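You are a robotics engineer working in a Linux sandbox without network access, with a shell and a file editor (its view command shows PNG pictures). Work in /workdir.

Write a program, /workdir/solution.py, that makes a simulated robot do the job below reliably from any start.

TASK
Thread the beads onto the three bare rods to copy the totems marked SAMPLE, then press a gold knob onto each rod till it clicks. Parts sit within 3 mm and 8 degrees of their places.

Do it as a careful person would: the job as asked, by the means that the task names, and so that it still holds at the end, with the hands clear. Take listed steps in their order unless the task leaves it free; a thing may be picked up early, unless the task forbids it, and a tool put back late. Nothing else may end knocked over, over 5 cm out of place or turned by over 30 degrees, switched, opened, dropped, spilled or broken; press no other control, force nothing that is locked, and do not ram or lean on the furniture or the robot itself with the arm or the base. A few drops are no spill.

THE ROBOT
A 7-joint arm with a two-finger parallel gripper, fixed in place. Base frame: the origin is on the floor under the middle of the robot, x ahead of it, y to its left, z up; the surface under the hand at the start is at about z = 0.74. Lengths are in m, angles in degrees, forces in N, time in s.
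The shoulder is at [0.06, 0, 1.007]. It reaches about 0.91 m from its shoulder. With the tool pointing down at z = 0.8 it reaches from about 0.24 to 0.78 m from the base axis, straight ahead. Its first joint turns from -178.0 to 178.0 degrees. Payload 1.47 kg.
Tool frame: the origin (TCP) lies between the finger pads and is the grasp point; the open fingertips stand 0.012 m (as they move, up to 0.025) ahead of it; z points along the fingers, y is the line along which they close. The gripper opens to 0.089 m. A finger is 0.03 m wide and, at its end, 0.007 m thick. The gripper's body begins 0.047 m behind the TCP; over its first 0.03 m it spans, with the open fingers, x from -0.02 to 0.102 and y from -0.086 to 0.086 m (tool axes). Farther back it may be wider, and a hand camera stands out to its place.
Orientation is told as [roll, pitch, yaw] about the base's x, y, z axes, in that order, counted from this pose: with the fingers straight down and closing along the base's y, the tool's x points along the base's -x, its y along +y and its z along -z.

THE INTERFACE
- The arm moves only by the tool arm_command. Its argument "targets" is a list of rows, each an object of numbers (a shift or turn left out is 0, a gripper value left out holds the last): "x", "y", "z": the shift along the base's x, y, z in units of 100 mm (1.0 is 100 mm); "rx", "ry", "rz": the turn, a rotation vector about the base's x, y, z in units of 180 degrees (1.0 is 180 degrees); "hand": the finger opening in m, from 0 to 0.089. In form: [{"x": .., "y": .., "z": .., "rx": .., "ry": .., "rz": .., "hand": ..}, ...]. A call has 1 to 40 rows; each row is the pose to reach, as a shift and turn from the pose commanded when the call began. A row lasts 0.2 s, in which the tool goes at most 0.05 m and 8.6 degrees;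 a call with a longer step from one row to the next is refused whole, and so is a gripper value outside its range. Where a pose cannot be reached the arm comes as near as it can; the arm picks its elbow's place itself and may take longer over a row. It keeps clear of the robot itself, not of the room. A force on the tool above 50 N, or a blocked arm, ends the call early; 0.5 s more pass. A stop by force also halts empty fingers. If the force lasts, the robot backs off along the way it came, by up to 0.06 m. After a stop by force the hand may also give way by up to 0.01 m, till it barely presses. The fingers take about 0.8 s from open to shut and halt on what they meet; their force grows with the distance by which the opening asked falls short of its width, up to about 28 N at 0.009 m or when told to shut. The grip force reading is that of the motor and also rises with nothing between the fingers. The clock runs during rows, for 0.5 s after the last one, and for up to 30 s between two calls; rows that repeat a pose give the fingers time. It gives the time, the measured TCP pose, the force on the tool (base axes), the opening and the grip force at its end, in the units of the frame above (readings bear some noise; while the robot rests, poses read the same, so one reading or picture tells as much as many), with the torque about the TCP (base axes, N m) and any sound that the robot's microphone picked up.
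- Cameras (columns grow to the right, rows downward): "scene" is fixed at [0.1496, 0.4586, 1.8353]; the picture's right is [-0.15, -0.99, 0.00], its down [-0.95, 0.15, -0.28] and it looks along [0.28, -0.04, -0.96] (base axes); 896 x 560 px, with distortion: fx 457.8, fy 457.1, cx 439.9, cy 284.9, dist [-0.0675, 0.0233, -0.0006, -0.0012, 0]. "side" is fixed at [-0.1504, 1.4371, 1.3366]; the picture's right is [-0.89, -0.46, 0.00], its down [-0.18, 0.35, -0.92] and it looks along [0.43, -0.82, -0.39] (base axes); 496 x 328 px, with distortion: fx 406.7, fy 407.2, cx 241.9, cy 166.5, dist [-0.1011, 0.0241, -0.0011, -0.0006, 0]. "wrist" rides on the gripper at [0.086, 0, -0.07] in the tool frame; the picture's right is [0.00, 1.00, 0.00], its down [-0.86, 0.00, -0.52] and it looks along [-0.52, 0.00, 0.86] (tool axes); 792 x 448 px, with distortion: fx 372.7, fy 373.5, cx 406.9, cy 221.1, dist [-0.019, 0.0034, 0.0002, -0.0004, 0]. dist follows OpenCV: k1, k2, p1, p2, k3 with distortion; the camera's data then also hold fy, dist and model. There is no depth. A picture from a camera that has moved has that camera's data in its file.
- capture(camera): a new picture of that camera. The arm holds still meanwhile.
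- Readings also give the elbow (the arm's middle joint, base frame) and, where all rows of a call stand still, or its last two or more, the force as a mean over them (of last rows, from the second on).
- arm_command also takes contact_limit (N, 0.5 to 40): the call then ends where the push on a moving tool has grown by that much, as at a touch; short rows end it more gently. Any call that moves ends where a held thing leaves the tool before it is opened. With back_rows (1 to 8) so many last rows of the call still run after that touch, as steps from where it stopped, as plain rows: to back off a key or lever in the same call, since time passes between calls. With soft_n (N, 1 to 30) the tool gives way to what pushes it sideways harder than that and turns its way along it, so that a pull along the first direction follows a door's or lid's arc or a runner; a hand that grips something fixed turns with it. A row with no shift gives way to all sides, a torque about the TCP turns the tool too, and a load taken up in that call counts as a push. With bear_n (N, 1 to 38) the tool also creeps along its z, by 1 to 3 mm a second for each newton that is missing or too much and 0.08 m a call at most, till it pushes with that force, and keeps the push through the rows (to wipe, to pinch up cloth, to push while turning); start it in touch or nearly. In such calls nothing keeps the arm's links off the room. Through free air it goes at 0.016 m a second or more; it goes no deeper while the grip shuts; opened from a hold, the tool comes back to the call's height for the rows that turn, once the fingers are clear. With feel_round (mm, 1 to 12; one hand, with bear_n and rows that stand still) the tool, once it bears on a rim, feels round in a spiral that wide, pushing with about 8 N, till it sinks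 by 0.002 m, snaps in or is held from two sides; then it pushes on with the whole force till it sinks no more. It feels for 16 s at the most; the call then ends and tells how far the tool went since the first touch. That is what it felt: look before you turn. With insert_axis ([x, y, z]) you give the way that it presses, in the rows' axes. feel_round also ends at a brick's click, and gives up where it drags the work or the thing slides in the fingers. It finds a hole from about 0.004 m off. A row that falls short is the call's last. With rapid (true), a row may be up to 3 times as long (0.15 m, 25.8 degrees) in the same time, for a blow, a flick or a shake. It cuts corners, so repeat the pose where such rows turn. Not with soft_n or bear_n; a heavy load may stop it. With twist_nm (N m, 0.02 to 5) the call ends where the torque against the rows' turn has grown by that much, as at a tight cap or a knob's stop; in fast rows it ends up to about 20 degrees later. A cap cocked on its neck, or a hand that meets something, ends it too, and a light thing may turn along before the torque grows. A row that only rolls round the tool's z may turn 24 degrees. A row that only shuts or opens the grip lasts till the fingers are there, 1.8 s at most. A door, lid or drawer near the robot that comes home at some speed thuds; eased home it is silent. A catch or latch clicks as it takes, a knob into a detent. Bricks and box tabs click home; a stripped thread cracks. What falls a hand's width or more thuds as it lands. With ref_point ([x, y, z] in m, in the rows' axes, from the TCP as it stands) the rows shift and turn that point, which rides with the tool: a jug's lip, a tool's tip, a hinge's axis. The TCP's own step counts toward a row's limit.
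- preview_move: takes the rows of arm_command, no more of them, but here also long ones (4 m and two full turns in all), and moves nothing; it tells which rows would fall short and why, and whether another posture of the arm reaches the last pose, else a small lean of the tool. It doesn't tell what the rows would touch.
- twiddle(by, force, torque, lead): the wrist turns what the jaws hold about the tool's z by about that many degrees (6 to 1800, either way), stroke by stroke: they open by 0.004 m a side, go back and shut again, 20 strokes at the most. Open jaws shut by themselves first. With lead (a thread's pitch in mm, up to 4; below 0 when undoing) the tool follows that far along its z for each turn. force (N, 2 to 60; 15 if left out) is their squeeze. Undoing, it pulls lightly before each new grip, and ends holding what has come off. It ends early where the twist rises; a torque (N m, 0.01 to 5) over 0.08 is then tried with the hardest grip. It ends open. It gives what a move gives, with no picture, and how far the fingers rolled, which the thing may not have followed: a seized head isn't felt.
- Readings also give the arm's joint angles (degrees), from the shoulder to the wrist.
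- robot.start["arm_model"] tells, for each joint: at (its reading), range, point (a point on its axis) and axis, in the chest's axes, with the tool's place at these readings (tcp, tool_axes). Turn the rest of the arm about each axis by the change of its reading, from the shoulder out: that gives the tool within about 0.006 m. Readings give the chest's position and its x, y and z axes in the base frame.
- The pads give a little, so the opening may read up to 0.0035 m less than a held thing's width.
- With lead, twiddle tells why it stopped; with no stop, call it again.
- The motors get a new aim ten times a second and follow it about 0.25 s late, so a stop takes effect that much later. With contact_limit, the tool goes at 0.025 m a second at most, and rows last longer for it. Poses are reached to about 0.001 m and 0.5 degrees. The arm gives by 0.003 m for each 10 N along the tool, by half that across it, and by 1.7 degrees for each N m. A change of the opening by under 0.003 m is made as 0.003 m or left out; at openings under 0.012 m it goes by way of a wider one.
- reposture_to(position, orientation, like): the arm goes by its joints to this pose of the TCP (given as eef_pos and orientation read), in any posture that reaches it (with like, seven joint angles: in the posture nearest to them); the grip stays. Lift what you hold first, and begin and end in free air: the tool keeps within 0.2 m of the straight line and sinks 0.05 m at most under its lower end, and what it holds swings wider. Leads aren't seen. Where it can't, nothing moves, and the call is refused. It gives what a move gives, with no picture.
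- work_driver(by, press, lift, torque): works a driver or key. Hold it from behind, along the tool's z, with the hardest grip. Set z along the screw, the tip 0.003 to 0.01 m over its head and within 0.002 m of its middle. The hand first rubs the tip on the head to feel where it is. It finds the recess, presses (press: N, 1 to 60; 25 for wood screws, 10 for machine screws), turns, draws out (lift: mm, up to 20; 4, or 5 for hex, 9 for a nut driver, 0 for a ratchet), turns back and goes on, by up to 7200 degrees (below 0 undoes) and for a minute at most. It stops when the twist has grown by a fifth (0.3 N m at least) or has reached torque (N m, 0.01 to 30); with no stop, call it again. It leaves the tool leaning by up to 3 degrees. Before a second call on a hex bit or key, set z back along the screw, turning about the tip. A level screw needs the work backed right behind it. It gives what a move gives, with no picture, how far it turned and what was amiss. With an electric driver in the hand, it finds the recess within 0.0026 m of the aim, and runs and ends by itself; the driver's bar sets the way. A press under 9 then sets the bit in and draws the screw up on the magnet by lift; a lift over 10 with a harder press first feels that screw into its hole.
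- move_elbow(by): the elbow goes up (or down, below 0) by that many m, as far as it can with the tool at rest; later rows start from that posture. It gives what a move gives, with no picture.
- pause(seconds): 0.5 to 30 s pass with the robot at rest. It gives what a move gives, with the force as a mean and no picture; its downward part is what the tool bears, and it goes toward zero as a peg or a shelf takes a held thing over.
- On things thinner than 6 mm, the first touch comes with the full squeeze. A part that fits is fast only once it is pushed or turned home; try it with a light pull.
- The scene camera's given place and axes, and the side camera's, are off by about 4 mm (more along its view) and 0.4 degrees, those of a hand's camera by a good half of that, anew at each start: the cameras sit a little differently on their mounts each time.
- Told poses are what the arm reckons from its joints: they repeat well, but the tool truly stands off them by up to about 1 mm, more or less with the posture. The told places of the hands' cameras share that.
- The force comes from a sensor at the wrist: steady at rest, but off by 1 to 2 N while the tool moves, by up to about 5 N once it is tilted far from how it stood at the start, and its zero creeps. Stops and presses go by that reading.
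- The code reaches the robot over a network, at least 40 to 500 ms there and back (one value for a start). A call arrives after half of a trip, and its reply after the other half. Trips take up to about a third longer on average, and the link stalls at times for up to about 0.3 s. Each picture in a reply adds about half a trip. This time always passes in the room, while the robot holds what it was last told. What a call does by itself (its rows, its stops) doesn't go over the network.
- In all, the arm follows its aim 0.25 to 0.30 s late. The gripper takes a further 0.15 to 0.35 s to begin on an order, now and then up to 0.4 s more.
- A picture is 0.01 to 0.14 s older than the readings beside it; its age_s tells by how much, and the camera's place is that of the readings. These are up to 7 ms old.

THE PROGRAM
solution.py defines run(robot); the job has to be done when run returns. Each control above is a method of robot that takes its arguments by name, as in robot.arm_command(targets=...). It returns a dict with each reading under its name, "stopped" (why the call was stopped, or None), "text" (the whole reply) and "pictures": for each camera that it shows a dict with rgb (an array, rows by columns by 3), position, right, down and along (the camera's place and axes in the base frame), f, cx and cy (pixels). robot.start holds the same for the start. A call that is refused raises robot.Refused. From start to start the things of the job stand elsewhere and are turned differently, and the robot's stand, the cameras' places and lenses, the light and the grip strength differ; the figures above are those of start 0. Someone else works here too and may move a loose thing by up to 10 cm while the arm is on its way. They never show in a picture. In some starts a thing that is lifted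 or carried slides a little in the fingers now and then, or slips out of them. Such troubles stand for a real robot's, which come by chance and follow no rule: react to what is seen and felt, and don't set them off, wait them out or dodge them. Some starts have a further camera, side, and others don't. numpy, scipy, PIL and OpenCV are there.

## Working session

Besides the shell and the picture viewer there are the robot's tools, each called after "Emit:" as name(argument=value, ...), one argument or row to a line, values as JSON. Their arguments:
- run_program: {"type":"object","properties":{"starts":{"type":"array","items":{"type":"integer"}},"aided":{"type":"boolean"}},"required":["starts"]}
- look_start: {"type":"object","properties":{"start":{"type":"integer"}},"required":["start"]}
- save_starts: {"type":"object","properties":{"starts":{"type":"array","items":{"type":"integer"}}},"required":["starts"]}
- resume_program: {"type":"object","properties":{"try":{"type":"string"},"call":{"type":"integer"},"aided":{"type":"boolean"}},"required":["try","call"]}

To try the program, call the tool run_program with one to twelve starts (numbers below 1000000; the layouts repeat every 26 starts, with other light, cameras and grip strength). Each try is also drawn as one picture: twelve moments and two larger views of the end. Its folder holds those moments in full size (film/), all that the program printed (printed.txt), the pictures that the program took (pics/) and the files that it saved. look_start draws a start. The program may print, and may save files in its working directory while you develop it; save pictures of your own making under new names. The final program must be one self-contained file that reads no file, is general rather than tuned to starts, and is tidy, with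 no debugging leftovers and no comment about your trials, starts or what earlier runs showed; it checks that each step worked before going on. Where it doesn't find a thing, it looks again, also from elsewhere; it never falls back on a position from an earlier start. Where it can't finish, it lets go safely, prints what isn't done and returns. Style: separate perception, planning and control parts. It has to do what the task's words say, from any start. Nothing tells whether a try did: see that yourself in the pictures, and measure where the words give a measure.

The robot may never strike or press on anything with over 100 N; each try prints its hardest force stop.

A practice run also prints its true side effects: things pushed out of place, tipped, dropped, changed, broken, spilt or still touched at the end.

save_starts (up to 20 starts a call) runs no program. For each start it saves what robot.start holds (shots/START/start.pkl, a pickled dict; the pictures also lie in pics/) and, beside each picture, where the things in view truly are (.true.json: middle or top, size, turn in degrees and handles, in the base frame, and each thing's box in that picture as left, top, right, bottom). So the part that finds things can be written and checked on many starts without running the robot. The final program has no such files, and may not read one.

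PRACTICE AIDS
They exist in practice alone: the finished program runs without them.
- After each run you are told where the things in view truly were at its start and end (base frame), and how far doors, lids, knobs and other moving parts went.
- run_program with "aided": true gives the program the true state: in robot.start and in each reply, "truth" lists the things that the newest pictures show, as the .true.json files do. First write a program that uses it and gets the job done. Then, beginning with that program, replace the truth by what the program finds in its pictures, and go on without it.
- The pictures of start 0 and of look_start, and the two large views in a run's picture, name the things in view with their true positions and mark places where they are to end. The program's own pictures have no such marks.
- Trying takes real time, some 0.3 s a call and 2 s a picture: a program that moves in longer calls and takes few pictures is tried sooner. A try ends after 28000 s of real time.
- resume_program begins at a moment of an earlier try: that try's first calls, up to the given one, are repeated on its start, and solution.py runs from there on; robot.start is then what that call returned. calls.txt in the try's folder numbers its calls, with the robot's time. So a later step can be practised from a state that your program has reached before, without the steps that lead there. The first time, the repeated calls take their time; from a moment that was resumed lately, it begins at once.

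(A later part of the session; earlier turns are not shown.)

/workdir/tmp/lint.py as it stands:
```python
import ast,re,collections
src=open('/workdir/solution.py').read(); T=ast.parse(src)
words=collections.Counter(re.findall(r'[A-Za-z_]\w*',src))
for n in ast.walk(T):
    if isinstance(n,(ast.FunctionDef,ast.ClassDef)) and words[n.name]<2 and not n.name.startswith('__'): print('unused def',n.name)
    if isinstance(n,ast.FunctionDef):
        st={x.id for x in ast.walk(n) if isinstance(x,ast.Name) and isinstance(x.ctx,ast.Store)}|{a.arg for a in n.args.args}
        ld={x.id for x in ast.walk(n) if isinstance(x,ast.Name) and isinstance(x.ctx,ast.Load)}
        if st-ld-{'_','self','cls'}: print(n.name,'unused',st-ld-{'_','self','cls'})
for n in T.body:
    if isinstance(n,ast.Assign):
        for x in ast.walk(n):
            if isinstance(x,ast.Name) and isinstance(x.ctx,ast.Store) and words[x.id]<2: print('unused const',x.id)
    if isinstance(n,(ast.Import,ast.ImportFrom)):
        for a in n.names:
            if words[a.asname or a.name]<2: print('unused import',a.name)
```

```bash
cd /workdir && ls && python3 tmp/f.py 030 | head -80
```

```text
__pycache__
build.sh
dev
final.py
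old
pics
runs
shots
solution.py
src
start0
states
tmp
== 030_start163 snaps 3  S c164p39:thud
== 030_start164 snaps 3  S c164p40:thud
== 030_start165 snaps 3  S c359p83:thud
 c359p83 LOST white diamond [0.2702 0.233 0.988] search@c361p83
== 030_start166 snaps 3  S <c41p14 green bell fit 0.23 off 5.8 1> c161p39:thud <c208p49 red ball entered [0.0, -2.0, 1.7]>
 c209p49 STOP red ball 17.9 c210p49:thud c455p103:thud
 c455p103 LOST gold knob [0.1612 0.639 0.9893] search@c505p111 search@c508p112
== 030_start167 snaps 3  S c162p39:thud
 c170p43 TROUBLE the yellow disc is not where it was search@c171p43 search@c174p44
 c526p121 TROUBLE the gold knob can't be grasped as planned
== 030_start168 snaps 3  S
 c43p14 TROUBLE the part has turned in the fingers
 c43p14 LOST orange bell [0.3558 0.4145 0.9482]
 c46p15 LOOK AGAIN c181p45:thud
== 030_start169 snaps 3  S
 c79p22 TROUBLE the white diamond is not where it was <c190p46 yellow disc entered [0.0, -1.8, -0.2]> c328p76:thud
== 030_start170 snaps 3  S S S search@c60p17 c173p42:thud c335p77:thud
```

```bash
cd /workdir && cat final.py && python3 final.py && python3 tmp/lint.py; wc solution.py; sed -n 1,400p solution.py
```

```text
"""Builds the tidy solution.py from src/: drops the development logging."""
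import glob,re,ast
s=''.join(open(f).read() for f in sorted(glob.glob('/workdir/src/*.py')))
s=''.join(l for l in s.splitlines(True) if not re.match(r'\s*log\(',l))
ast.parse(s); open('/workdir/solution.py','w').write(s)
print(len(s.splitlines()),'lines; longest',sorted(map(len,s.splitlines()))[-8:], 'over 120:',sum(len(l)>120 for l in s.splitlines()))
1992 lines; longest [118, 119, 119, 119, 120, 120, 120, 120] over 120: 0
contours unused {'_reach'}
 1992 10936 94134 solution.py
"""Copies the sample totems: threads the beads onto the rods and presses the knobs on.

Lengths are in m, angles in degrees and places in the robot's base frame, unless noted.
"""
import copy
from collections import Counter
from contextlib import suppress
from dataclasses import dataclass, field, replace
from functools import partial

import cv2
import numpy as np
from scipy.linalg import block_diag
from scipy.ndimage import gaussian_filter1d
from scipy.spatial.distance import cdist
from scipy.spatial.transform import Rotation

# ======================================================================================
# Geometry
# ======================================================================================

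UP = np.array([0.0, 0.0, 1.0])
TABLE_Z = 0.74
SHOULDER = np.array([0.06, 0.0, 1.007])
FULL_OPENING = 0.089
CAMERA_SEAT = np.array([0.086, 0.0, -0.07])  # in the tool frame


class Trouble(Exception):
    """A step did not work out."""


class BadGrip(Trouble):
    """The held part has to be grasped anew."""


class Hopeless(Trouble):
    """Trying again won't help."""


def unit(v):
    return v / np.linalg.norm(v, axis=-1, keepdims=True)


def wrap(angle):
    return (angle + 180.0) % 360.0 - 180.0


def sind(angle):
    return np.sin(np.radians(angle))


def cosd(angle):
    return np.cos(np.radians(angle))


def level(heading):
    """The level unit vector with this heading."""
    return np.array([cosd(heading), sind(heading), 0.0])


def heading_of(v):
    return float(np.degrees(np.arctan2(v[1], v[0])))


def angle_between(a, b):
    return float(np.degrees(np.arccos(np.clip(unit(a) @ unit(b), -1.0, 1.0))))


def azimuth(p):
    return heading_of(p - SHOULDER)


def radius(p):
    return float(np.hypot(*(p - SHOULDER)[:2]))


def around_shoulder(r, heading, z):
    return np.r_[(SHOULDER + r * level(heading))[:2], z]


def at_height(p, z):
    return np.array([p[0], p[1], z])


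def turned(rotation_vector):
    return cv2.Rodrigues(np.asarray(rotation_vector, float))[0]


def rotation_between(axes, other_axes):
    return Rotation.from_matrix(other_axes @ axes.T).as_rotvec()


def box_corners(low, high):
    return np.array([[x, y, z] for x in (low[0], high[0]) for y in (low[1], high[1])
                     for z in (low[2], high[2])])


@dataclass(frozen=True, eq=False)
class Pose:
    """A pose of the tool.

    The camera side of the hand heads `turn` degrees to the left of straight outward.
    A positive `tilt` raises the camera and points the fingers that way; `roll` leans
    the hand about its heading.
    """
    p: np.ndarray
    turn: float = 0.0
    tilt: float = 0.0
    roll: float = 0.0

    @classmethod
    def headed(cls, p, heading, tilt=0.0, roll=0.0):
        return cls(p, wrap(heading - azimuth(p)), tilt, roll)

    @classmethod
    def from_axes(cls, p, axes, near_turn):
        heading, tilt, roll = Rotation.from_matrix(axes * [1, -1, -1]).as_euler("ZXY", degrees=True)[[0, 2, 1]]
        return cls(p, near_turn + wrap(heading - azimuth(p) - near_turn), -tilt, roll)

    @property
    def heading(self):
        return azimuth(self.p) + self.turn

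    @property
    def axes(self):
        return (turned(UP * np.radians(self.heading)) @ turned([np.radians(self.roll), 0, 0])
                @ turned([0, -np.radians(self.tilt), 0])) * [1, -1, -1]

    def moved_to(self, p):
        """The same orientation at another place."""
        return replace(self, p=p, turn=self.turn + wrap(azimuth(self.p) - azimuth(p)))

    def shifted(self, by):
        return self.moved_to(self.p + by)

    def blend(self, other, share):
        """A pose on the way to another, swinging round the shoulder."""
        a, b = (np.array([radius(q.p), azimuth(q.p), q.p[2], q.turn, q.tilt, q.roll]) for q in (self, other))
        mix = a + (b - a) * share
        return Pose(around_shoulder(*mix[:3]), *mix[3:])

    def span(self, other):
        """The length and the angle of the way to another pose."""
        arc = np.radians(azimuth(other.p) - azimuth(self.p)) * max(radius(self.p), radius(other.p))
        length = np.linalg.norm([radius(other.p) - radius(self.p), arc, other.p[2] - self.p[2]])
        angle = np.hypot(other.heading - self.heading, other.tilt - self.tilt) + abs(other.roll - self.roll)
        return length, angle


def tool_axes(reading):
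    return Rotation.from_euler("xyz", reading["orientation"], degrees=True).as_matrix() * [-1, 1, -1]


# ======================================================================================
# The shapes of the things and of the hand
# ======================================================================================

TABLE_HALF = np.array([0.6, 0.35])
ROD_RADIUS, ROD_SPACING, ROD_SPARE = 0.004, 0.085, 0.014
PLATE_HALF = np.array([0.125, 0.04])
PLATE_TOP, PLATE_BEVEL = TABLE_Z + 0.02, 0.001
SAMPLE_TOP = TABLE_Z + 0.11
SAMPLE_HALF = np.array([0.135, 0.05])
BORE_RADIUS, BORE_CHAMFER = 0.0045, 0.0012
KNOB_DROOP, SOCKET_DEPTH = 9.0, 0.0113  # the rod's way into a knob before the catch
GLOSS_INSET = 0.5  # pixels by which the outline of a glossy, round thing seems to lie inside the true one


def circle(r, z, count=48):
    angles = np.linspace(0, 2 * np.pi, count, endpoint=False)
    return np.c_[r * np.cos(angles), r * np.sin(angles), np.full(count, z)]


class Shape:
    """A turned shape: its profile (radius, height), the height of its waist and half its band's width, in mm."""

    def __init__(self, name, waist, profile, band=0.0):
        self.name, self.waist, self.band = name, waist / 1000, band / 1000
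        self.profile = np.array(profile) / 1000
        self.radius, self.height = self.profile.max(axis=0)
        self.reversible = abs(2 * self.waist - self.height) < 1e-4
        self.cloud = np.concatenate([circle(r, z) for r, z in self.profile])


DISC = Shape("disc", 6, [(12, 0), (24.7, 1.8), (26, 4.8), (26, 7.2), (24.7, 10.2), (12, 12)], band=4.2)
BALL = Shape("ball", 16, [(np.sqrt(19.5 ** 2 - (z - 16) ** 2), z)
                          for z in (0, 2, 5, 8.5, 12, 16, 20, 23.5, 27, 30, 32)])
BARREL = Shape("barrel", 14, [(12.3, 0), (14.4, 7), (15, 14), (14.4, 21), (12.3, 28)])
DIAMOND = Shape("diamond", 12, [(9.5, 0), (22.5, 7.7), (22.5, 16.3), (9.5, 24)], band=4.3)
BELL = Shape("bell", 5, [(23.3, 0), (24, 3), (24, 6.5), (22.6, 10), (20.7, 14), (18, 18), (14, 21), (10, 24)])
KNOB = Shape("knob", 12, [(9.1, 0), (12.1, 3), (12.45, 12), (11.9, 17), (10.3, 20), (8.3, 23), (6.2, 26),
                          (3.3, 29), (1, 31.4)])
BEAD_SHAPES = (DISC, BALL, BARREL, DIAMOND, BELL)
GOLD_KNOB = ("gold", KNOB)


def height_of(stack):
    return sum(shape.height for _, shape in stack)


def name_of(kind):
    return f"{kind[0]} {kind[1].name}"


@dataclass(eq=False)
class Part:
    """A bead or a knob: the middle of its waist, and its axis from foot to head."""
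    colour: str
    shape: Shape
    centre: np.ndarray
    axis: np.ndarray = field(default_factory=UP.copy)

    @property
    def kind(self):
        return self.colour, self.shape

    @property
    def foot(self):
        return self.centre - self.axis * self.shape.waist

    @property
    def upright(self):
        return self.axis[2] > 0.985

    def held_by(self, tcp, axes):
        """This part in the frame of a tool."""
        return replace(self, centre=(self.centre - tcp) @ axes, axis=self.axis @ axes)

    def carried_to(self, tcp, axes):
        """This part, given in the tool frame, in the base frame."""
        return replace(self, centre=axes @ self.centre + tcp, axis=axes @ self.axis)

    def place(self, points):
        """Points of the shape's own frame in the base frame."""
        side = unit(np.cross(self.axis, UP if abs(self.axis[2]) < 0.9 else [1.0, 0.0, 0.0]))
        return points @ np.array([side, np.cross(self.axis, side), self.axis]) + self.foot

    @property
    def cloud(self):
        return self.place(self.shape.cloud)

    def nudge(self, shift, turn):
        self.centre, self.axis = self.centre + shift, turned(turn) @ self.axis

    def contours(self, view, reach):
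        """The outline, the crease where the band meets the near face, and in a fine search the bore's mouth."""
        shape, cloud = self.shape, self.cloud
        facing = unit(view.position - self.centre) @ self.axis
        points, pixels, normals = view.outline(cloud)
        if shape.band and abs(facing) > 0.3 and view.depth(self.centre) > 0.15:  # close up, the crease is too soft
            face = view.outline(cloud[np.sign(facing) * (shape.cloud[:, 2] - shape.waist) > 0.99 * shape.band])
            apart = np.linalg.norm(pixels[:, None] - face[1], axis=2).min(axis=1) > reach + 1.5
            found = [(*face, 0.0), (points[apart], pixels[apart], normals[apart], GLOSS_INSET)]
        else:
            found = [(points, pixels, normals, GLOSS_INSET)]
        if reach <= 4 and view.scale(self.centre) > 600 and abs(facing) > 0.45 and shape is not KNOB:
            depth = shape.height - BORE_CHAMFER if facing > 0 else BORE_CHAMFER
            found.append((*view.outline(self.place(circle(BORE_RADIUS, depth)), step=1.5), 0.0))
        return found


@dataclass(eq=False)
class Plate:
    """A plate with three rods in a row: the middle of its top face, the row's heading, and what each rod carries."""
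    centre: np.ndarray
    heading: float
    stacks: list = field(default_factory=lambda: [[], [], []])  # (colour, shape) from the bottom up
    rod_lengths: tuple = (0.0, 0.0, 0.0)  # zero while unknown

    def rod(self, index):
        return self.centre + (index - 1) * ROD_SPACING * level(self.heading)

    def tip(self, index):
        return self.rod(index) + UP * self.rod_lengths[index]

    def free_length(self, index):
        return self.rod_lengths[index] - height_of(self.stacks[index])

    def parts(self, index):
        stack = self.stacks[index]
        return [Part(colour, shape, self.rod(index) + UP * (height_of(stack[:i]) + shape.waist))
                for i, (colour, shape) in enumerate(stack)]

    def topped(self, index, kind):
        """The same plate with one more part on a rod."""
        return replace(self, stacks=[stack + [kind] * (i == index) for i, stack in enumerate(self.stacks)])

    def next_part(self, index, kind):
        """A part of this kind as it would sit on top of a stack."""
        return self.topped(index, kind).parts(index)[-1]

    def place(self, points):
        return points @ np.array([level(self.heading), level(self.heading + 90), UP]) + self.centre

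    @property
    def corners(self):
        return self.place(np.c_[np.array([[1, 1], [-1, 1], [-1, -1], [1, -1]]) * PLATE_HALF, np.full(4, -PLATE_BEVEL)])

    def nudge(self, shift, turn):
        self.centre, self.heading = self.centre + shift, self.heading + np.degrees(turn[2])

    def contours(self, view, _reach):
        """The outlines of the beads and rods and the edges of the top face, as far as they aren't covered."""
        bodies = [(part.cloud, GLOSS_INSET) for index in range(3) for part in self.parts(index)]
        bodies += [(np.concatenate([circle(ROD_RADIUS, -z, 16) for z in np.linspace(0.001, self.free_length(index), 9)])
                    + self.tip(index), 0.0) for index in range(3) if self.free_length(index) > 0.005]
        bodies.sort(key=lambda body: -body[0][:, 2].mean())
        sides = zip(self.corners, np.roll(self.corners, -1, 0))
        rim = np.concatenate([np.linspace(a, b, 12, endpoint=False) for a, b in sides])
        found, covered = [], np.zeros(view.size[::-1], np.uint8)
        for cloud, inset in bodies + [(rim, 0.0)]:
            points, pixels, normals = view.outline(cloud, step=4.0)
            bare = view.lookup(covered | view.near_paint if cloud is rim else covered, pixels) == 0
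            found.append((points[bare], pixels[bare], normals[bare], inset))
            cv2.fillConvexPoly(covered, np.int32(pixels + 3 * normals), 1)
        return found


@dataclass(eq=False)
class Table:
    """The table top: its middle, and the heading of its long side, with the wall on the left of that."""
    centre: np.ndarray
    heading: float

    def margin(self, points):
        """How far points lie inside the edges."""
        along = np.abs((points - self.centre) @ level(self.heading))
        return np.minimum(TABLE_HALF[0] - along, TABLE_HALF[1] - np.abs(TABLE_HALF[1] - self.from_wall(points)))

    def from_wall(self, points):
        return TABLE_HALF[1] - (points - self.centre) @ level(self.heading + 90)


def fingertip(opening):
    """How far the fingertips stand ahead of the TCP; they swing on links as they shut."""
    return np.sqrt(0.055 ** 2 - (opening / 2 - 0.0089) ** 2) - 0.03


def finger_boxes(opening):
    """Boxes (low corner, high corner) in the tool frame that hold the fingers."""
    tip, half = fingertip(opening), opening / 2
    left = [((-0.0152, half, tip - 0.04), (0.0152, half + 0.0075, tip)),
            ((-0.0152, half, tip - 0.04), (0.0152, half + 0.013, tip - 0.017)),
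            ((-0.016, half - 0.002, tip - 0.06), (0.016, half + 0.022, tip - 0.04)),
            ((-0.018, 0.012, -0.06), (0.018, half + 0.042, tip - 0.055))]
    right = [((x0, -y1, z0), (x1, -y0, z1)) for (x0, y0, z0), (x1, y1, z1) in left]
    return np.array(left + right)


def hand_boxes(opening):
    """The same for the whole hand: fingers, palm, camera, body, plug and flange."""
    wide = max(0.06, opening / 2 + 0.042)
    return np.concatenate([finger_boxes(opening), [((-0.021, -wide, -0.077), (0.021, wide, -0.047)),
                                                   ((0.0, -0.022, -0.1), (0.108, 0.022, -0.047)),
                                                   ((-0.04, -0.062, -0.16), (0.04, 0.062, -0.077)),
                                                   ((-0.056, -0.022, -0.118), (0.0, 0.022, -0.077)),
                                                   ((-0.05, -0.05, -0.3), (0.05, 0.05, -0.16))]])


# ======================================================================================
# Perception: pictures, colours and edges
# ======================================================================================

UNSEEN, OTHER, TABLE, GREY, WHITE = range(5)
PAINTS = {"red": (-6, 14, 0.58), "orange": (14, 32, 0.62), "yellow": (32, 62, 0.58), "green": (80, 165, 0.25),
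          "blue": (-160, -110, 0.3), "pink": (-50, -6, 0.33)}  # least hue, most hue, least saturation
LABELS = {"white": WHITE} | {name: WHITE + 1 + i for i, name in enumerate(PAINTS)}
GOLDEN = [LABELS["yellow"], LABELS["orange"]]
LABEL_COUNT = WHITE + 1 + len(PAINTS)
TABLE_TINT = np.float32([1.0, 0.815, 0.65])  # the table's colour under a neutral light


class Calibration:
    """How far the seven joints and the camera's seat are off their told values, in units of what is likely."""
    JOINT_PLAY, SEAT_PLAY, AIM_PLAY = 0.0025, 0.003, 0.005  # rad, m, rad

    def __init__(self, arm_model):
        self.model = arm_model
        self.errors, self.certainty = np.zeros(13), np.eye(13)

    def effects(self, joint_angles, point, camera_axes=np.zeros((3, 3))):
        """The shift of a point of the hand, and the turn, that each error causes."""
        points, axes = np.array(self.model["point"]), np.array(self.model["axis"])
        points += SHOULDER - points[0]
        for j, change in enumerate(np.radians(np.subtract(joint_angles, self.model["at"]))):
            turn = turned(axes[j] * change).T
            points[j:], axes[j:] = (points[j:] - points[j]) @ turn + points[j], axes[j:] @ turn
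        seat = np.kron(np.diag([self.SEAT_PLAY, self.AIM_PLAY]), camera_axes)
        return np.r_[np.c_[np.cross(axes, point - points), axes] * self.JOINT_PLAY, seat].T


class View:
    """A picture of the wrist camera. Its place follows the calibration, also when that is bettered later."""

    def __init__(self, picture, calibration, joint_angles, tcp, axes, opening):
        self.rgb, self.calibration = picture["rgb"], calibration
        self.tcp, self.tool_axes = tcp, axes
        self.told_position = np.array(picture["position"], float)
        u, _, vt = np.linalg.svd(np.array([picture["right"], picture["down"], picture["along"]], float))
```

```bash
cd /workdir && sed -n 400,950p solution.py
```

```text
        u, _, vt = np.linalg.svd(np.array([picture["right"], picture["down"], picture["along"]], float))
        self.told_axes = u @ vt
        self.effects = calibration.effects(joint_angles, self.told_position, self.told_axes)
        self.focal = np.array([picture["f"], picture.get("fy", picture["f"])])
        self.middle = np.array([picture["cx"], picture["cy"]])
        self.distortion = np.array(picture.get("dist", np.zeros(5)), float)
        self.size = np.array(self.rgb.shape[1::-1])
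        self.tones = cv2.cvtColor(self.rgb.astype(np.float32), cv2.COLOR_RGB2YCrCb) * np.float32([0.5, 1, 1])
        self.hidden = self.mask([box_corners(*box) @ axes.T + tcp for box in finger_boxes(opening)], grow=4)
        self.labels = self.near_paint = self.brightness = None

    @property
    def position(self):
        return self.told_position + self.effects[:3] @ self.calibration.errors

    @property
    def axes(self):
        return self.told_axes @ turned(self.effects[3:] @ self.calibration.errors).T

    def depth(self, points):
        return (points - self.position) @ self.axes[2]

    def scale(self, point):
        """Pixels per metre at a point."""
        return self.focal[0] / max(self.depth(point), 1e-3)

    def project(self, points):
        local = (points - self.position) @ self.axes.T
        x, y = (np.clip(local[..., i] / np.maximum(local[..., 2], 1e-3), -3, 3) for i in (0, 1))
        k1, k2, p1, p2, k3 = self.distortion
        rr = np.minimum(x * x + y * y, 3.0)
        gain = 1 + rr * (k1 + rr * (k2 + rr * k3))
        bent = [x * gain + 2 * p1 * x * y + p2 * (rr + 2 * x * x), y * gain + 2 * p2 * x * y + p1 * (rr + 2 * y * y)]
        return np.stack(bent, axis=-1) * self.focal + self.middle

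    def on_level(self, pixel, z):
        """Where the ray of a pixel meets a level plane."""
        plain = ((np.asarray(pixel, float) - self.middle) / self.focal).reshape(1, 1, 2)
        ray = np.r_[cv2.undistortPoints(plain, np.eye(3), self.distortion).ravel(), 1.0] @ self.axes
        return self.position + ray * (z - self.position[2]) / min(ray[2], -1e-3)

    def inside(self, pixels, border=0):
        return np.all((pixels >= border) & (pixels <= self.size - 1 - border), axis=-1)

    def lookup(self, image, pixels):
        """An image's values at these pixels, and zero outside."""
        at = np.clip(np.rint(pixels), 0, self.size - 1).astype(int)
        return image[at[..., 1], at[..., 0]] * self.inside(pixels)

    def labels_at(self, points):
        return self.lookup(self.labels, self.project(points))

    def mask(self, clouds, grow=0):
        """The pixels covered by convex things."""
        image = np.zeros(self.size[::-1], np.uint8)
        for cloud in clouds:
            cv2.fillConvexPoly(image, cv2.convexHull(np.rint(self.project(cloud)).astype(np.int32)), 1)
        return grown(image, grow)

    def without(self, clouds):
        """The same view with these things blanked out."""
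        rest, blank = copy.copy(self), self.mask(clouds, grow=3)
        rest.hidden, rest.labels = self.hidden | blank, np.where(blank, UNSEEN, self.labels)
        return rest

    def shares(self, cloud):
        """For each label, its share of a thing's visible pixels; all zero if little of the thing can be seen."""
        counts = np.bincount(self.labels[self.mask([cloud])], minlength=LABEL_COUNT)
        counts[UNSEEN] = 0
        whole = cv2.contourArea(cv2.convexHull(np.float32(self.project(cloud))))
        return counts / max(counts.sum(), 1) * (self.depth(cloud).min() > 0.02 and counts.sum() > 0.4 * whole)

    def showing(self, patch):
        """The same view with nothing in it but a patch of pixels, with its bays and holes filled."""
        plain, filled = copy.copy(self), np.zeros(patch.shape, np.float32)
        if patch.any():
            cv2.fillConvexPoly(filled, cv2.convexHull(cv2.findNonZero(np.uint8(patch))), 30.0)
        plain.tones = cv2.GaussianBlur(filled, (0, 0), 1.0)[..., None].repeat(3, axis=2)
        return plain

    def outline(self, cloud, step=2.5):
        """Points along the outline of a convex thing, their pixels and the outward normals."""
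        corners = self.project(cloud)
        order = cv2.convexHull(corners.astype(np.float32), returnPoints=False)[:, 0]
        order = np.r_[order, order[0]]
        sides = np.diff(corners[order], axis=0)
        lengths = np.maximum(np.linalg.norm(sides, axis=1), 1e-9)
        ends = np.cumsum(lengths)
        along = np.linspace(0, ends[-1], int(np.clip(ends[-1] / step, 20, 400)), endpoint=False)
        i = np.searchsorted(ends, along, side="right")
        share = ((along - ends[i]) / lengths[i] + 1)[:, None]
        points = cloud[order[i]] * (1 - share) + cloud[order[i + 1]] * share
        return points, self.project(points), sides[i, ::-1] * [1, -1] / lengths[i, None]

    def edge_offsets(self, pixels, normals, reach):
        """How far along each normal the likeliest edge lies; NaN where there is none."""
        offsets = np.arange(-reach - 2, reach + 2.01, 0.5)
        profile = 0
        for aside in (-1, 0, 1):
            at = pixels[:, None] + aside * (normals[:, ::-1] * [1, -1])[:, None] + offsets[:, None] * normals[:, None]
            profile += cv2.remap(self.tones, np.float32(at), None, cv2.INTER_CUBIC, borderMode=cv2.BORDER_REPLICATE)
        slope = np.linalg.norm(gaussian_filter1d(profile, 1.5, axis=1, order=1, mode="nearest"), axis=2) * 2 / 3
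        inner = slope[:, 1:-1]
        peaks = (inner >= slope[:, :-2]) & (inner > slope[:, 2:]) & (np.abs(offsets[1:-1]) <= reach) & (inner > 1.2)
        merit = peaks * inner * np.exp(-0.5 * (offsets[1:-1] / reach) ** 2)
        best, rows = merit.argmax(axis=1) + 1, np.arange(len(pixels))
        before, peak, after = (slope[rows, best + k] for k in (-1, 0, 1))
        found = offsets[best] + 0.25 * (before - after) / np.minimum(before - 2 * peak + after, -1e-6)
        return np.where(merit.max(axis=1) > 0, found, np.nan)

    def label_colours(self, table_rgb):
        """Sorts the pixels by colour, with the table as the reference for the light."""
        balanced = cv2.GaussianBlur(self.rgb.astype(np.float32), (0, 0), 0.8) * np.float32(TABLE_TINT / table_rgb)
        hue, saturation, value = cv2.split(cv2.cvtColor(balanced, cv2.COLOR_RGB2HSV))
        hue = wrap(hue)
        coarse = cv2.resize(value, None, fx=0.125, fy=0.125, interpolation=cv2.INTER_AREA)
        surround = cv2.resize(cv2.medianBlur(np.uint8(np.clip(coarse * 100, 0, 255)), 31), tuple(self.size)) / 100
        labels = np.full(value.shape, OTHER, np.uint8)
        labels[(np.abs(hue - 26) < 10) & (np.abs(saturation - 0.35) < 0.13) & (np.abs(value - 1) < 0.55)] = TABLE
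        labels[(saturation < 0.18) & (value > 0.25) & (value < 1.1)] = GREY
        labels[(saturation < 0.3) & (value > 1.22 * np.maximum(surround, 0.9))] = WHITE
        for name, (low, high, least) in PAINTS.items():
            labels[(hue >= low) & (hue < high) & (saturation > least) & (value > 0.16)] = LABELS[name]
        labels[self.hidden] = UNSEEN
        self.labels, self.brightness = labels, value
        self.near_paint = grown(cv2.morphologyEx(np.uint8(labels >= WHITE), cv2.MORPH_OPEN, np.ones((3, 3))), 5)


def grown(image, by):
    return cv2.dilate(np.uint8(image), cv2.getStructuringElement(cv2.MORPH_ELLIPSE, (2 * by + 1,) * 2)) > 0


def motions(*columns):
    """The ways in which a fit may move a thing, each as a likely (shift, turn) or just a shift."""
    return np.array([np.r_[np.ravel(column), np.zeros(3)][:6] for column in columns]).T


SLIDING = motions([0.02, 0, 0], [0, 0.02, 0])
SLIDING_AND_TURNING = motions([0.02, 0, 0], [0, 0.02, 0], [0, 0, 0, 0, 0, 0.5])


def measure_edges(view, thing, reach):
    """The visible contour points of a thing, their normals and the offsets of the edges from them."""
    found = [(np.zeros((0, 3)), np.zeros((0, 2)), np.zeros(0))]
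    for points, pixels, normals, inset in thing.contours(view, reach):
        free = view.inside(pixels, border=3) & ~view.lookup(view.hidden, pixels)
        if free.any():
            offsets = view.edge_offsets(pixels[free] - inset * normals[free], normals[free], reach)
            found.append((points[free], normals[free], offsets))
    return [np.concatenate(part) for part in zip(*found)]


def misfit(view, thing):
    """The mean distance between a thing's contours and the edges: 0 to 2, in pixels, less strict close up."""
    offsets = measure_edges(view, thing, 3)[2] / max(1.0, view.scale(thing.centre) / 1500)
    return float(np.mean(np.fmin(np.abs(offsets), 2.0))) if len(offsets) > 10 else 2.0


def fit_to_edges(sightings, freedom, reaches, calibration=None):
    """Moves things, and betters the calibration if given, till their contours lie on the edges in the pictures.

    `sightings` lists (view, thing), `freedom` maps each thing to its motions, and
    `reaches` tells for each round how many pixels away an edge is looked for.
    """
    slots, count = {}, 0
    for thing, ways in freedom.items():
        slots[thing], count = slice(count, count + ways.shape[1]), count + ways.shape[1]
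    prior = block_diag(np.eye(count), calibration.certainty) if calibration else np.eye(count)
    moved = np.zeros(len(prior))
    for reach in reaches:
        slopes, gaps = [], []
        for view, thing in sightings:
            points, normals, offsets = measure_edges(view, thing, reach)
            points, normals, offsets = (values[~np.isnan(offsets)] for values in (points, normals, offsets))
            local = (points - view.position) @ view.axes.T
            pull = normals * view.focal / local[:, 2:]
            pull = np.c_[pull, -(pull * local[:, :2]).sum(axis=1) / local[:, 2]] @ view.axes
            slope = np.zeros((len(points), len(moved)))
            slope[:, slots[thing]] = np.c_[pull, np.cross(points - thing.centre, pull)] @ freedom[thing]
            if calibration:
                slope[:, count:] = -np.c_[pull, np.cross(points - view.position, pull)] @ view.effects
            slopes.append(slope)
            gaps.append(offsets)
        slopes, gaps, step = np.concatenate(slopes), np.concatenate(gaps), np.zeros(len(moved))
        for tolerance in np.maximum(0.4, reach / np.array([1.5, 3.0, 5.0, 5.0])):
            weighted = slopes.T / (1 + ((gaps - slopes @ step) / tolerance) ** 2) / max(1.5, reach / 2) ** 2
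            certainty = weighted @ slopes + prior
            step = np.linalg.solve(certainty, weighted @ gaps - prior @ moved)
        moved += step
        for thing, ways in freedom.items():
            thing.nudge(*np.split(ways @ step[slots[thing]], 2))
        if calibration:
            calibration.errors += step[count:]
    if calibration:
        calibration.certainty = np.linalg.inv(np.linalg.inv(certainty)[count:, count:])


# ======================================================================================
# Perception: finding the table, the plates and the loose parts
# ======================================================================================

CELL = 0.005
GRID = np.dstack(np.meshgrid(np.arange(-0.7, 1.3, CELL), np.arange(-1.2, 1.2, CELL), indexing="ij"))


def grid_at(z):
    return np.dstack([GRID, np.full(GRID.shape[:2], z)])


def table_colour(views, spot):
    """The colour of the table round a spot on it."""
    points = grid_at(TABLE_Z)[np.linalg.norm(GRID - spot[:2], axis=2) < 0.2]
    colours = []
    for view in views:
        pixels = view.project(points)
        at = np.rint(pixels[view.inside(pixels) & ~view.lookup(view.hidden, pixels)]).astype(int)
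        colours.append(cv2.blur(np.float32(view.rgb), (3, 3))[at[:, 1], at[:, 0]])
    colours = np.concatenate(colours) + 1
    ratios = colours / colours.sum(axis=1, keepdims=True)
    odd = np.linalg.norm(ratios - np.median(ratios, axis=0), axis=1)
    return colours[odd < np.median(odd)].mean(axis=0)


def best_match(evidence, pattern, extent, allowed=True, step=4):
    """Where a pattern(along, across) fits a map best: its score, place and heading."""
    ticks = np.arange(-int(extent / CELL), int(extent / CELL) + 1) * CELL
    offsets = np.dstack(np.meshgrid(ticks, ticks, indexing="ij"))
    best = (-np.inf, None, None)
    for heading in range(0, 180, step):
        kernel = np.float32(pattern(offsets @ level(heading)[:2], offsets @ level(heading + 90)[:2]))
        scores = cv2.filter2D(np.float32(evidence), -1, kernel, borderType=cv2.BORDER_CONSTANT)
        scores = np.where(allowed, scores, -np.inf)
        cell = np.unravel_index(scores.argmax(), scores.shape)
        best = max(best, (scores[cell], GRID[cell], float(heading)), key=lambda match: match[0])
    return best


def find_table(views, colour):
    """The rectangle that has the table's hue inside and other hues round it."""
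    def pattern(along, across):
        out = np.maximum(np.abs(along) - TABLE_HALF[0], np.abs(across) - TABLE_HALF[1])
        return np.select([out < -0.06, out < 0, out < 0.06], [0.3, 1.0, -1.0])

    alike = seen = 0
    for view in views:
        shade = np.log((cv2.GaussianBlur(np.float32(view.rgb), (0, 0), 2.0) + 1) / colour)
        likeness = np.exp(-((shade[..., 0] + shade[..., 2] - 2 * shade[..., 1]) / 0.07) ** 2
                          - ((shade[..., 0] - shade[..., 2]) / 0.18) ** 2 - (shade[..., 1] / 0.6) ** 2)
        pixels = view.project(grid_at(TABLE_Z))
        alike += view.lookup((likeness - 0.3) * ~view.hidden, pixels)
        seen += view.lookup(~view.hidden, pixels)
    _, place, heading = best_match(alike / np.maximum(seen, 1), pattern, 0.8, step=3)
    centre = np.r_[place, TABLE_Z]
    return Table(centre, heading if sind(heading - azimuth(centre)) < 0 else heading - 180)


def find_base(views, table):
    """The grey plate that lies on the table, or None."""
    def pattern(along, across):
        out = np.maximum(np.abs(along) - PLATE_HALF[0], np.abs(across) - PLATE_HALF[1])
        face, ring = out < 0, (out > 0) & (out < 0.025)
        return (face / face.sum() - ring / ring.sum()) / 2

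    maps = np.array([view.labels_at(grid_at(PLATE_TOP)) for view in views])
    evidence = ((maps == GREY).sum(axis=0) - (maps == TABLE).sum(axis=0)) / np.maximum((maps != UNSEEN).sum(axis=0), 1)
    score, place, heading = best_match(evidence, pattern, 0.165, table.margin(grid_at(TABLE_Z)) > 0.02)
    if score < 0.4:
        return None
    base = Plate(np.r_[place, PLATE_TOP], heading)
    fit_to_edges([(view, base) for view in views], {base: SLIDING_AND_TURNING}, (8, 4, 2))
    return base


def find_sample(views, table):
    """The row of three coloured columns, headed from left to right as the robot sees it, or None."""
    def pattern(along, across):
        spots = sum(np.hypot(along - k * ROD_SPACING, across) < 0.011 for k in (-1, 0, 1))
        return spots / spots.sum()

    allowed = table.margin(grid_at(TABLE_Z)) > -0.02
    painted = seen = 0
    for z in SAMPLE_TOP + np.arange(0.005, 0.12, 0.01):
        labels = np.array([view.labels_at(grid_at(z)[allowed]) for view in views])
        painted, seen = painted + (labels >= WHITE).sum(axis=0), seen + (labels != UNSEEN).sum(axis=0)
    evidence = np.zeros(allowed.shape)
    evidence[allowed] = painted / np.maximum(seen, 10)
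    score, place, heading = best_match(evidence, pattern, 0.1, allowed)
    if score < 0.55:
        return None
    centre = np.r_[place, SAMPLE_TOP]
    return Plate(centre, heading if sind(heading - azimuth(centre)) < 0 else heading - 180)


def resting(colour, shape, spot, axis):
    """A part with this axis whose lowest point touches the table."""
    part = Part(colour, shape, spot, unit(axis))
    part.centre = part.centre + UP * (TABLE_Z - part.cloud[:, 2].min())
    return part


def leaning(lean, heading):
    return cosd(lean) * UP + sind(lean) * level(heading)


def colour_blobs(view):
    """The colour and the convex outline of each patch of paint; gold counts as yellow."""
    for colour, label in LABELS.items():
        patch = view.labels == label
        if colour == "yellow":
            patch |= (view.labels == LABELS["orange"]) & (view.brightness < 0.9)
        patch = cv2.morphologyEx(np.uint8(patch), cv2.MORPH_CLOSE, np.ones((3, 3)))
        for contour in cv2.findContours(patch, cv2.RETR_EXTERNAL, cv2.CHAIN_APPROX_SIMPLE)[0]:
            hull = cv2.convexHull(contour)
            if cv2.contourArea(hull) > 60:
                yield colour, hull


def centroid(polygon):
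    moments = cv2.moments(np.float32(polygon))
    return np.array([moments["m10"], moments["m01"]]) / moments["m00"]


def freedom_of(part):
    """The motions of a part that rests on the table."""
    if abs(part.axis[2]) > 0.999:
        return SLIDING
    rolling = motions(np.r_[0, 0, 0, 0.2 * unit(np.cross(UP, part.axis))])
    return np.c_[SLIDING_AND_TURNING, rolling] if part.shape is BALL else SLIDING_AND_TURNING


def bore_darkness(view, ball, axes):
    """For each axis that a ball might have, by what share its bore would be darker than the flat round it."""
    side = unit(np.cross(axes, UP + 1e-6))
    frames = np.stack([side, np.cross(axes, side), axes], axis=1)
    bore, flat = (view.lookup(view.brightness, view.project(circle(r, z, 12) @ frames + ball.centre))
                  for r, z in ((0.0025, BALL.waist - BORE_CHAMFER), (0.0085, BALL.waist)))
    return 1 - bore.mean(axis=1) / (np.percentile(flat, 30, axis=1) + 1e-3)


DIRECTIONS = np.array([leaning(lean, heading) for lean in range(2, 180, 4)
                       for heading in np.arange(0, 360, 4 / sind(lean))])


def aimed(view, ball):
    """A ball with the axis that the dark spot of its bore shows, or, where that is out of sight, its flats."""
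    toward = unit(view.position - ball.centre)
    axes = DIRECTIONS[DIRECTIONS @ toward > 0.3]
    darkness = bore_darkness(view, ball, axes)
    if darkness.max() > 0.25:
        axes = axes[[darkness.argmax()]]
    elif abs(ball.axis @ toward) < 0.6:
        return ball
    else:
        axes = DIRECTIONS[np.abs(DIRECTIONS @ toward - 0.2) < 0.15][::3]
    guesses = [resting(*ball.kind, ball.centre, UP if abs(axis[2]) > 0.9 else axis * np.sign(axis[2])) for axis in axes]
    for guess in guesses:
        guess.centre = view.on_level(view.project(ball.centre), guess.centre[2])
    best = guesses[np.argmin([misfit(view, guess) for guess in guesses] - bore_darkness(view, ball, axes))]
    fit_to_edges([(view, best)], {best: freedom_of(best)}, (3, 2))
    return best


def best_fit(view, colour, hull, guesses, keep):
    """Of these (shape, axis) guesses, the part that suits a patch best, after its misfit."""
    middle, area, fits = centroid(hull), cv2.contourArea(hull), []
    for shape, axis in guesses:
        part = resting(colour, shape, view.on_level(middle, TABLE_Z + 0.012), axis)
        pixels, z = view.outline(part.cloud)[1], part.centre[2]
        part.centre = part.centre + view.on_level(middle, z) - view.on_level(centroid(pixels), z)
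        if 0.45 < area / cv2.contourArea(np.float32(pixels)) < 1.3:
            fits.append((misfit(view, part), part))
    fits = [part for _, part in sorted(fits, key=lambda fit: fit[0])[:keep]]
    for part in fits:
        fit_to_edges([(view, part)], {part: freedom_of(part)}, (max(4, round(0.004 * view.scale(part.centre))), 4, 2))
    fits = [aimed(view, part) if part.shape is BALL else part for part in fits]
    return min(((misfit(view, part), part) for part in fits), key=lambda fit: fit[0], default=(2.0, None))


STANDING = [(shape, UP) for shape in BEAD_SHAPES]
LYING_KNOB = [(KNOB, leaning(90 + KNOB_DROOP, heading)) for heading in range(0, 360, 15)]
FALLEN = [(shape, level(heading)) for shape in (BARREL, DIAMOND, DISC) for heading in range(0, 180, 15)] + [(BELL, -UP)]


def main_paint(view, part):
    return WHITE + 1 + view.shares(part.cloud)[WHITE + 1:].argmax()


def detect_parts(view, table):
    """The loose parts that a picture shows whole, each with its misfit."""
    found = []
    for colour, hull in colour_blobs(view):
        patch = cv2.fillConvexPoly(np.zeros(view.labels.shape, np.uint8), hull, 1) > 0
        rim = view.labels[grown(patch, 4) & ~patch]
        cut = not view.inside(hull[:, 0], border=2).all() or np.mean(rim == UNSEEN) > 0.1
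        glare = colour == "white" and np.mean(rim > WHITE) > 0.2
        if cut or glare or table.margin(view.on_level(centroid(hull), TABLE_Z + 0.012)) < 0:
            continue
        fits = [best_fit(view, colour, hull, STANDING, 5)]
        if colour == "yellow":  # a knob's highlights outshine its outline, so it is fitted to the plain patch
            fits.append(best_fit(view.showing(patch), "gold", hull, LYING_KNOB + [(KNOB, UP)], 3))
        if min(fit[0] for fit in fits) > 0.6:
            error, part = best_fit(view, colour, hull, FALLEN, 5)
            fits.append((error + 0.2, part))
        error, part = min(fits, key=lambda fit: fit[0])
        if error < 0.85 and (part.shape is KNOB or colour == "white" or main_paint(view, part) == LABELS[colour]):
            found.append((part, error))
    return found


# ======================================================================================
# Perception: reading the sample
# ======================================================================================

STOREY, STOREYS = 0.004, 45  # each bead is a whole number of storeys high
EDGE_WEIGHT = 10  # of a contour point against a pixel of paint
TINGES = {"red": "orange", "yellow": "orange", "orange": "red", "pink": "red"}  # a paint in its neighbour's glow


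def storeys(shape):
    return round(shape.height / STOREY)


def centre_on_paint(sample, views):
    """Moves the sample till its rods run down the middle of the painted columns in the pictures."""
    paints = [cv2.morphologyEx(np.uint8(view.labels > WHITE), cv2.MORPH_CLOSE, np.ones((7, 7))) for view in views]
    insides = [cv2.distanceTransform(paint, cv2.DIST_L2, 5) for paint in paints]
    rods = np.array([[(index - 1) * ROD_SPACING, 0, z] for index in range(3) for z in np.arange(0.005, 0.15, 0.003)])
    for step in (0.004, 0.001):
        shifts = np.array([[x, y, 0] for x in range(-5, 6) for y in range(-5, 6)]) * step
        headings = sample.heading + np.arange(-5, 6) * step * 700
        rows = np.array([replace(sample, heading=heading).place(rods) for heading in headings])
        points = rows[:, None] + shifts[:, None]
        scores = sum(view.lookup(inside, view.project(points)).sum(axis=2) for view, inside in zip(views, insides))
        turn, shift = np.unravel_index(scores.argmax(), scores.shape)
        sample.centre, sample.heading = sample.centre + shifts[shift], headings[turn]


def totem_evidence(view, foot):
    """For each shape and storey, how well a part there suits the picture.

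    Gives its pixels in a cut-out, the support for its flanks by edges, and the cut-out's labels.
    """
    frame = view.project(box_corners((-0.03, -0.03, 0.0), (0.03, 0.03, STOREYS * STOREY + KNOB.height)) + foot)
    low, high = np.clip([frame.min(axis=0), frame.max(axis=0)], 0, view.size).astype(int)
    paint = cv2.dilate(view.labels * (view.labels > WHITE), np.ones((3, 3)))  # glossy rims look pale
    labels = np.where((paint > 0) & (view.labels <= WHITE), paint, view.labels)[low[1]:high[1], low[0]:high[0]]
    upward = unit(view.project(foot + UP * 0.1) - view.project(foot))
    masks, support = {}, {}
    for shape in (*BEAD_SHAPES, KNOB):
        for storey in range(STOREYS + 1):
            _, pixels, normals = view.outline(shape.cloud + foot + UP * storey * STOREY, step=1.5)
            blank = np.zeros(np.maximum(labels.shape, 1), np.uint8)
            masks[shape, storey] = cv2.fillConvexPoly(blank, np.int32(pixels - low + 0.5), 1) > 0
            flank = (np.abs(normals @ upward) < 0.8) & view.inside(pixels, border=3) & ~view.lookup(view.hidden, pixels)
            edges = (pixels - GLOSS_INSET * normals)[flank]
            offsets = view.edge_offsets(edges, normals[flank], 3) if flank.any() else np.zeros(0)
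            support[shape, storey] = np.sum(1.2 - np.fmin(np.abs(offsets), 2.4))
    return masks, support, labels


def read_totem(views, foot, on_hand):
    """The beads of one totem from the bottom up: the stack, ending in a knob, that best explains the pictures.

    Paint counts for its own colour and against all others. White is too like the wall for that, so
    it rests on the edges alone. Kinds that aren't `on_hand` need a little more evidence.
    """
    evidence = [totem_evidence(view, foot) for view in views]

    def merits(shape, storey, above):
        counts, edges = np.zeros(LABEL_COUNT), 0.0
        for masks, support, labels in evidence:
            visible = masks[shape, storey] & ~masks[above, storey + storeys(shape)] if above else masks[shape, storey]
            counts += np.bincount(labels[visible[:labels.shape[0], :labels.shape[1]]], minlength=LABEL_COUNT)
            edges += EDGE_WEIGHT * support[shape, storey]
        paint, seen = counts[WHITE + 1:].sum(), counts[UNSEEN + 1:].sum()
        if shape is KNOB:
            return {"gold": 2 * counts[GOLDEN].sum() - seen}
        scores = {colour: 2 * counts[LABELS[colour]] - seen for colour in PAINTS} | {"white": -paint}
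        for colour, tinge in TINGES.items():
            scores[colour] += 1.5 * min(counts[LABELS[tinge]], 0.4 * counts[LABELS[colour]])
        return {colour: score + edges - len(views) * (40 + 150 * ((colour, shape) not in on_hand))
                for colour, score in scores.items()}

    best = {}  # for a shape at a storey, the best stack from there up and its score
    for storey in range(STOREYS, -1, -1):
        best[KNOB, storey] = (merits(KNOB, storey, None)["gold"], [])
        for shape in BEAD_SHAPES:
            top = storey + storeys(shape)
            options = [(score + best[above, top][0], [(colour, shape)] + best[above, top][1])
                       for above in (*BEAD_SHAPES, KNOB) if (above, top) in best
                       for colour, score in merits(shape, storey, above).items()]
            if options:
                best[shape, storey] = max(options, key=lambda option: option[0])
    return max((best[shape, 0] for shape in BEAD_SHAPES), key=lambda option: option[0])[1]


def settled_reading(sample, fronts, others, on_hand):
    """Reads the three totems, and corrects the sample's place by their outlines, till the reading stays the same."""
    for _ in range(5):
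        stacks = []
        for index in range(3):
            used = sum(sample.stacks[:index] + sample.stacks[index + 1:], [])
            stacks.append(read_totem(fronts, sample.rod(index), Counter(on_hand) - Counter(used)))
        if stacks == sample.stacks:
            break
        sample.stacks = stacks
        freedom = np.c_[SLIDING_AND_TURNING, motions(0.003 * UP)]
        fit_to_edges([(view, sample) for view in fronts + others], {sample: freedom}, (8, 5, 3, 2))
    return sample


def read_sample(sample, fronts, others, on_hand):
    """The sample with its beads. A small error of height misleads, so the best of two readings is taken."""
    centre_on_paint(sample, fronts + others)
    guesses = [Plate(at_height(sample.centre, SAMPLE_TOP + lift), sample.heading) for lift in (0.0, 0.003)]
    readings = [settled_reading(guess, fronts, others, on_hand) for guess in guesses]
    return min(readings, key=lambda reading: sum(misfit(view, reading) for view in fronts))


# ======================================================================================
# Perception: what is known of the scene
# ======================================================================================

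SAMPLE_HEIGHT = 0.19  # of the tallest totem that the sample's stand could carry
UNSURE = 2.0  # the doubt at which any new sighting replaces a part


def doubt_of(view, part, error):
    return error + 250 / view.scale(part.centre)


def paint_share(view, part):
    """The share of a part's pixels that has its colour."""
    own = {"gold": GOLDEN, "white": [WHITE, GREY]}.get(part.colour) or [LABELS[part.colour]]
    return view.shares(part.cloud)[own].sum()


def refitted(view, part):
    """A part fitted to the edges about its place, or None if they don't bear it out."""
    new = copy.copy(part)
    reach = max(4, round(0.004 * view.scale(part.centre)))
    if part.shape is KNOB:
        view = view.showing(np.isin(view.labels, GOLDEN) & view.mask([part.cloud], grow=reach))
    fit_to_edges([(view, new)], {new: freedom_of(part) / 4}, (reach, 4, 2, 2))
    if part.shape is BALL:
        new = aimed(view, new)
    return new if misfit(view, new) < 0.8 else None


def lies_bare(view, part):
    """Tells whether a view shows bare table at a part's place. A shaded white bead has its hue, but has edges."""
```

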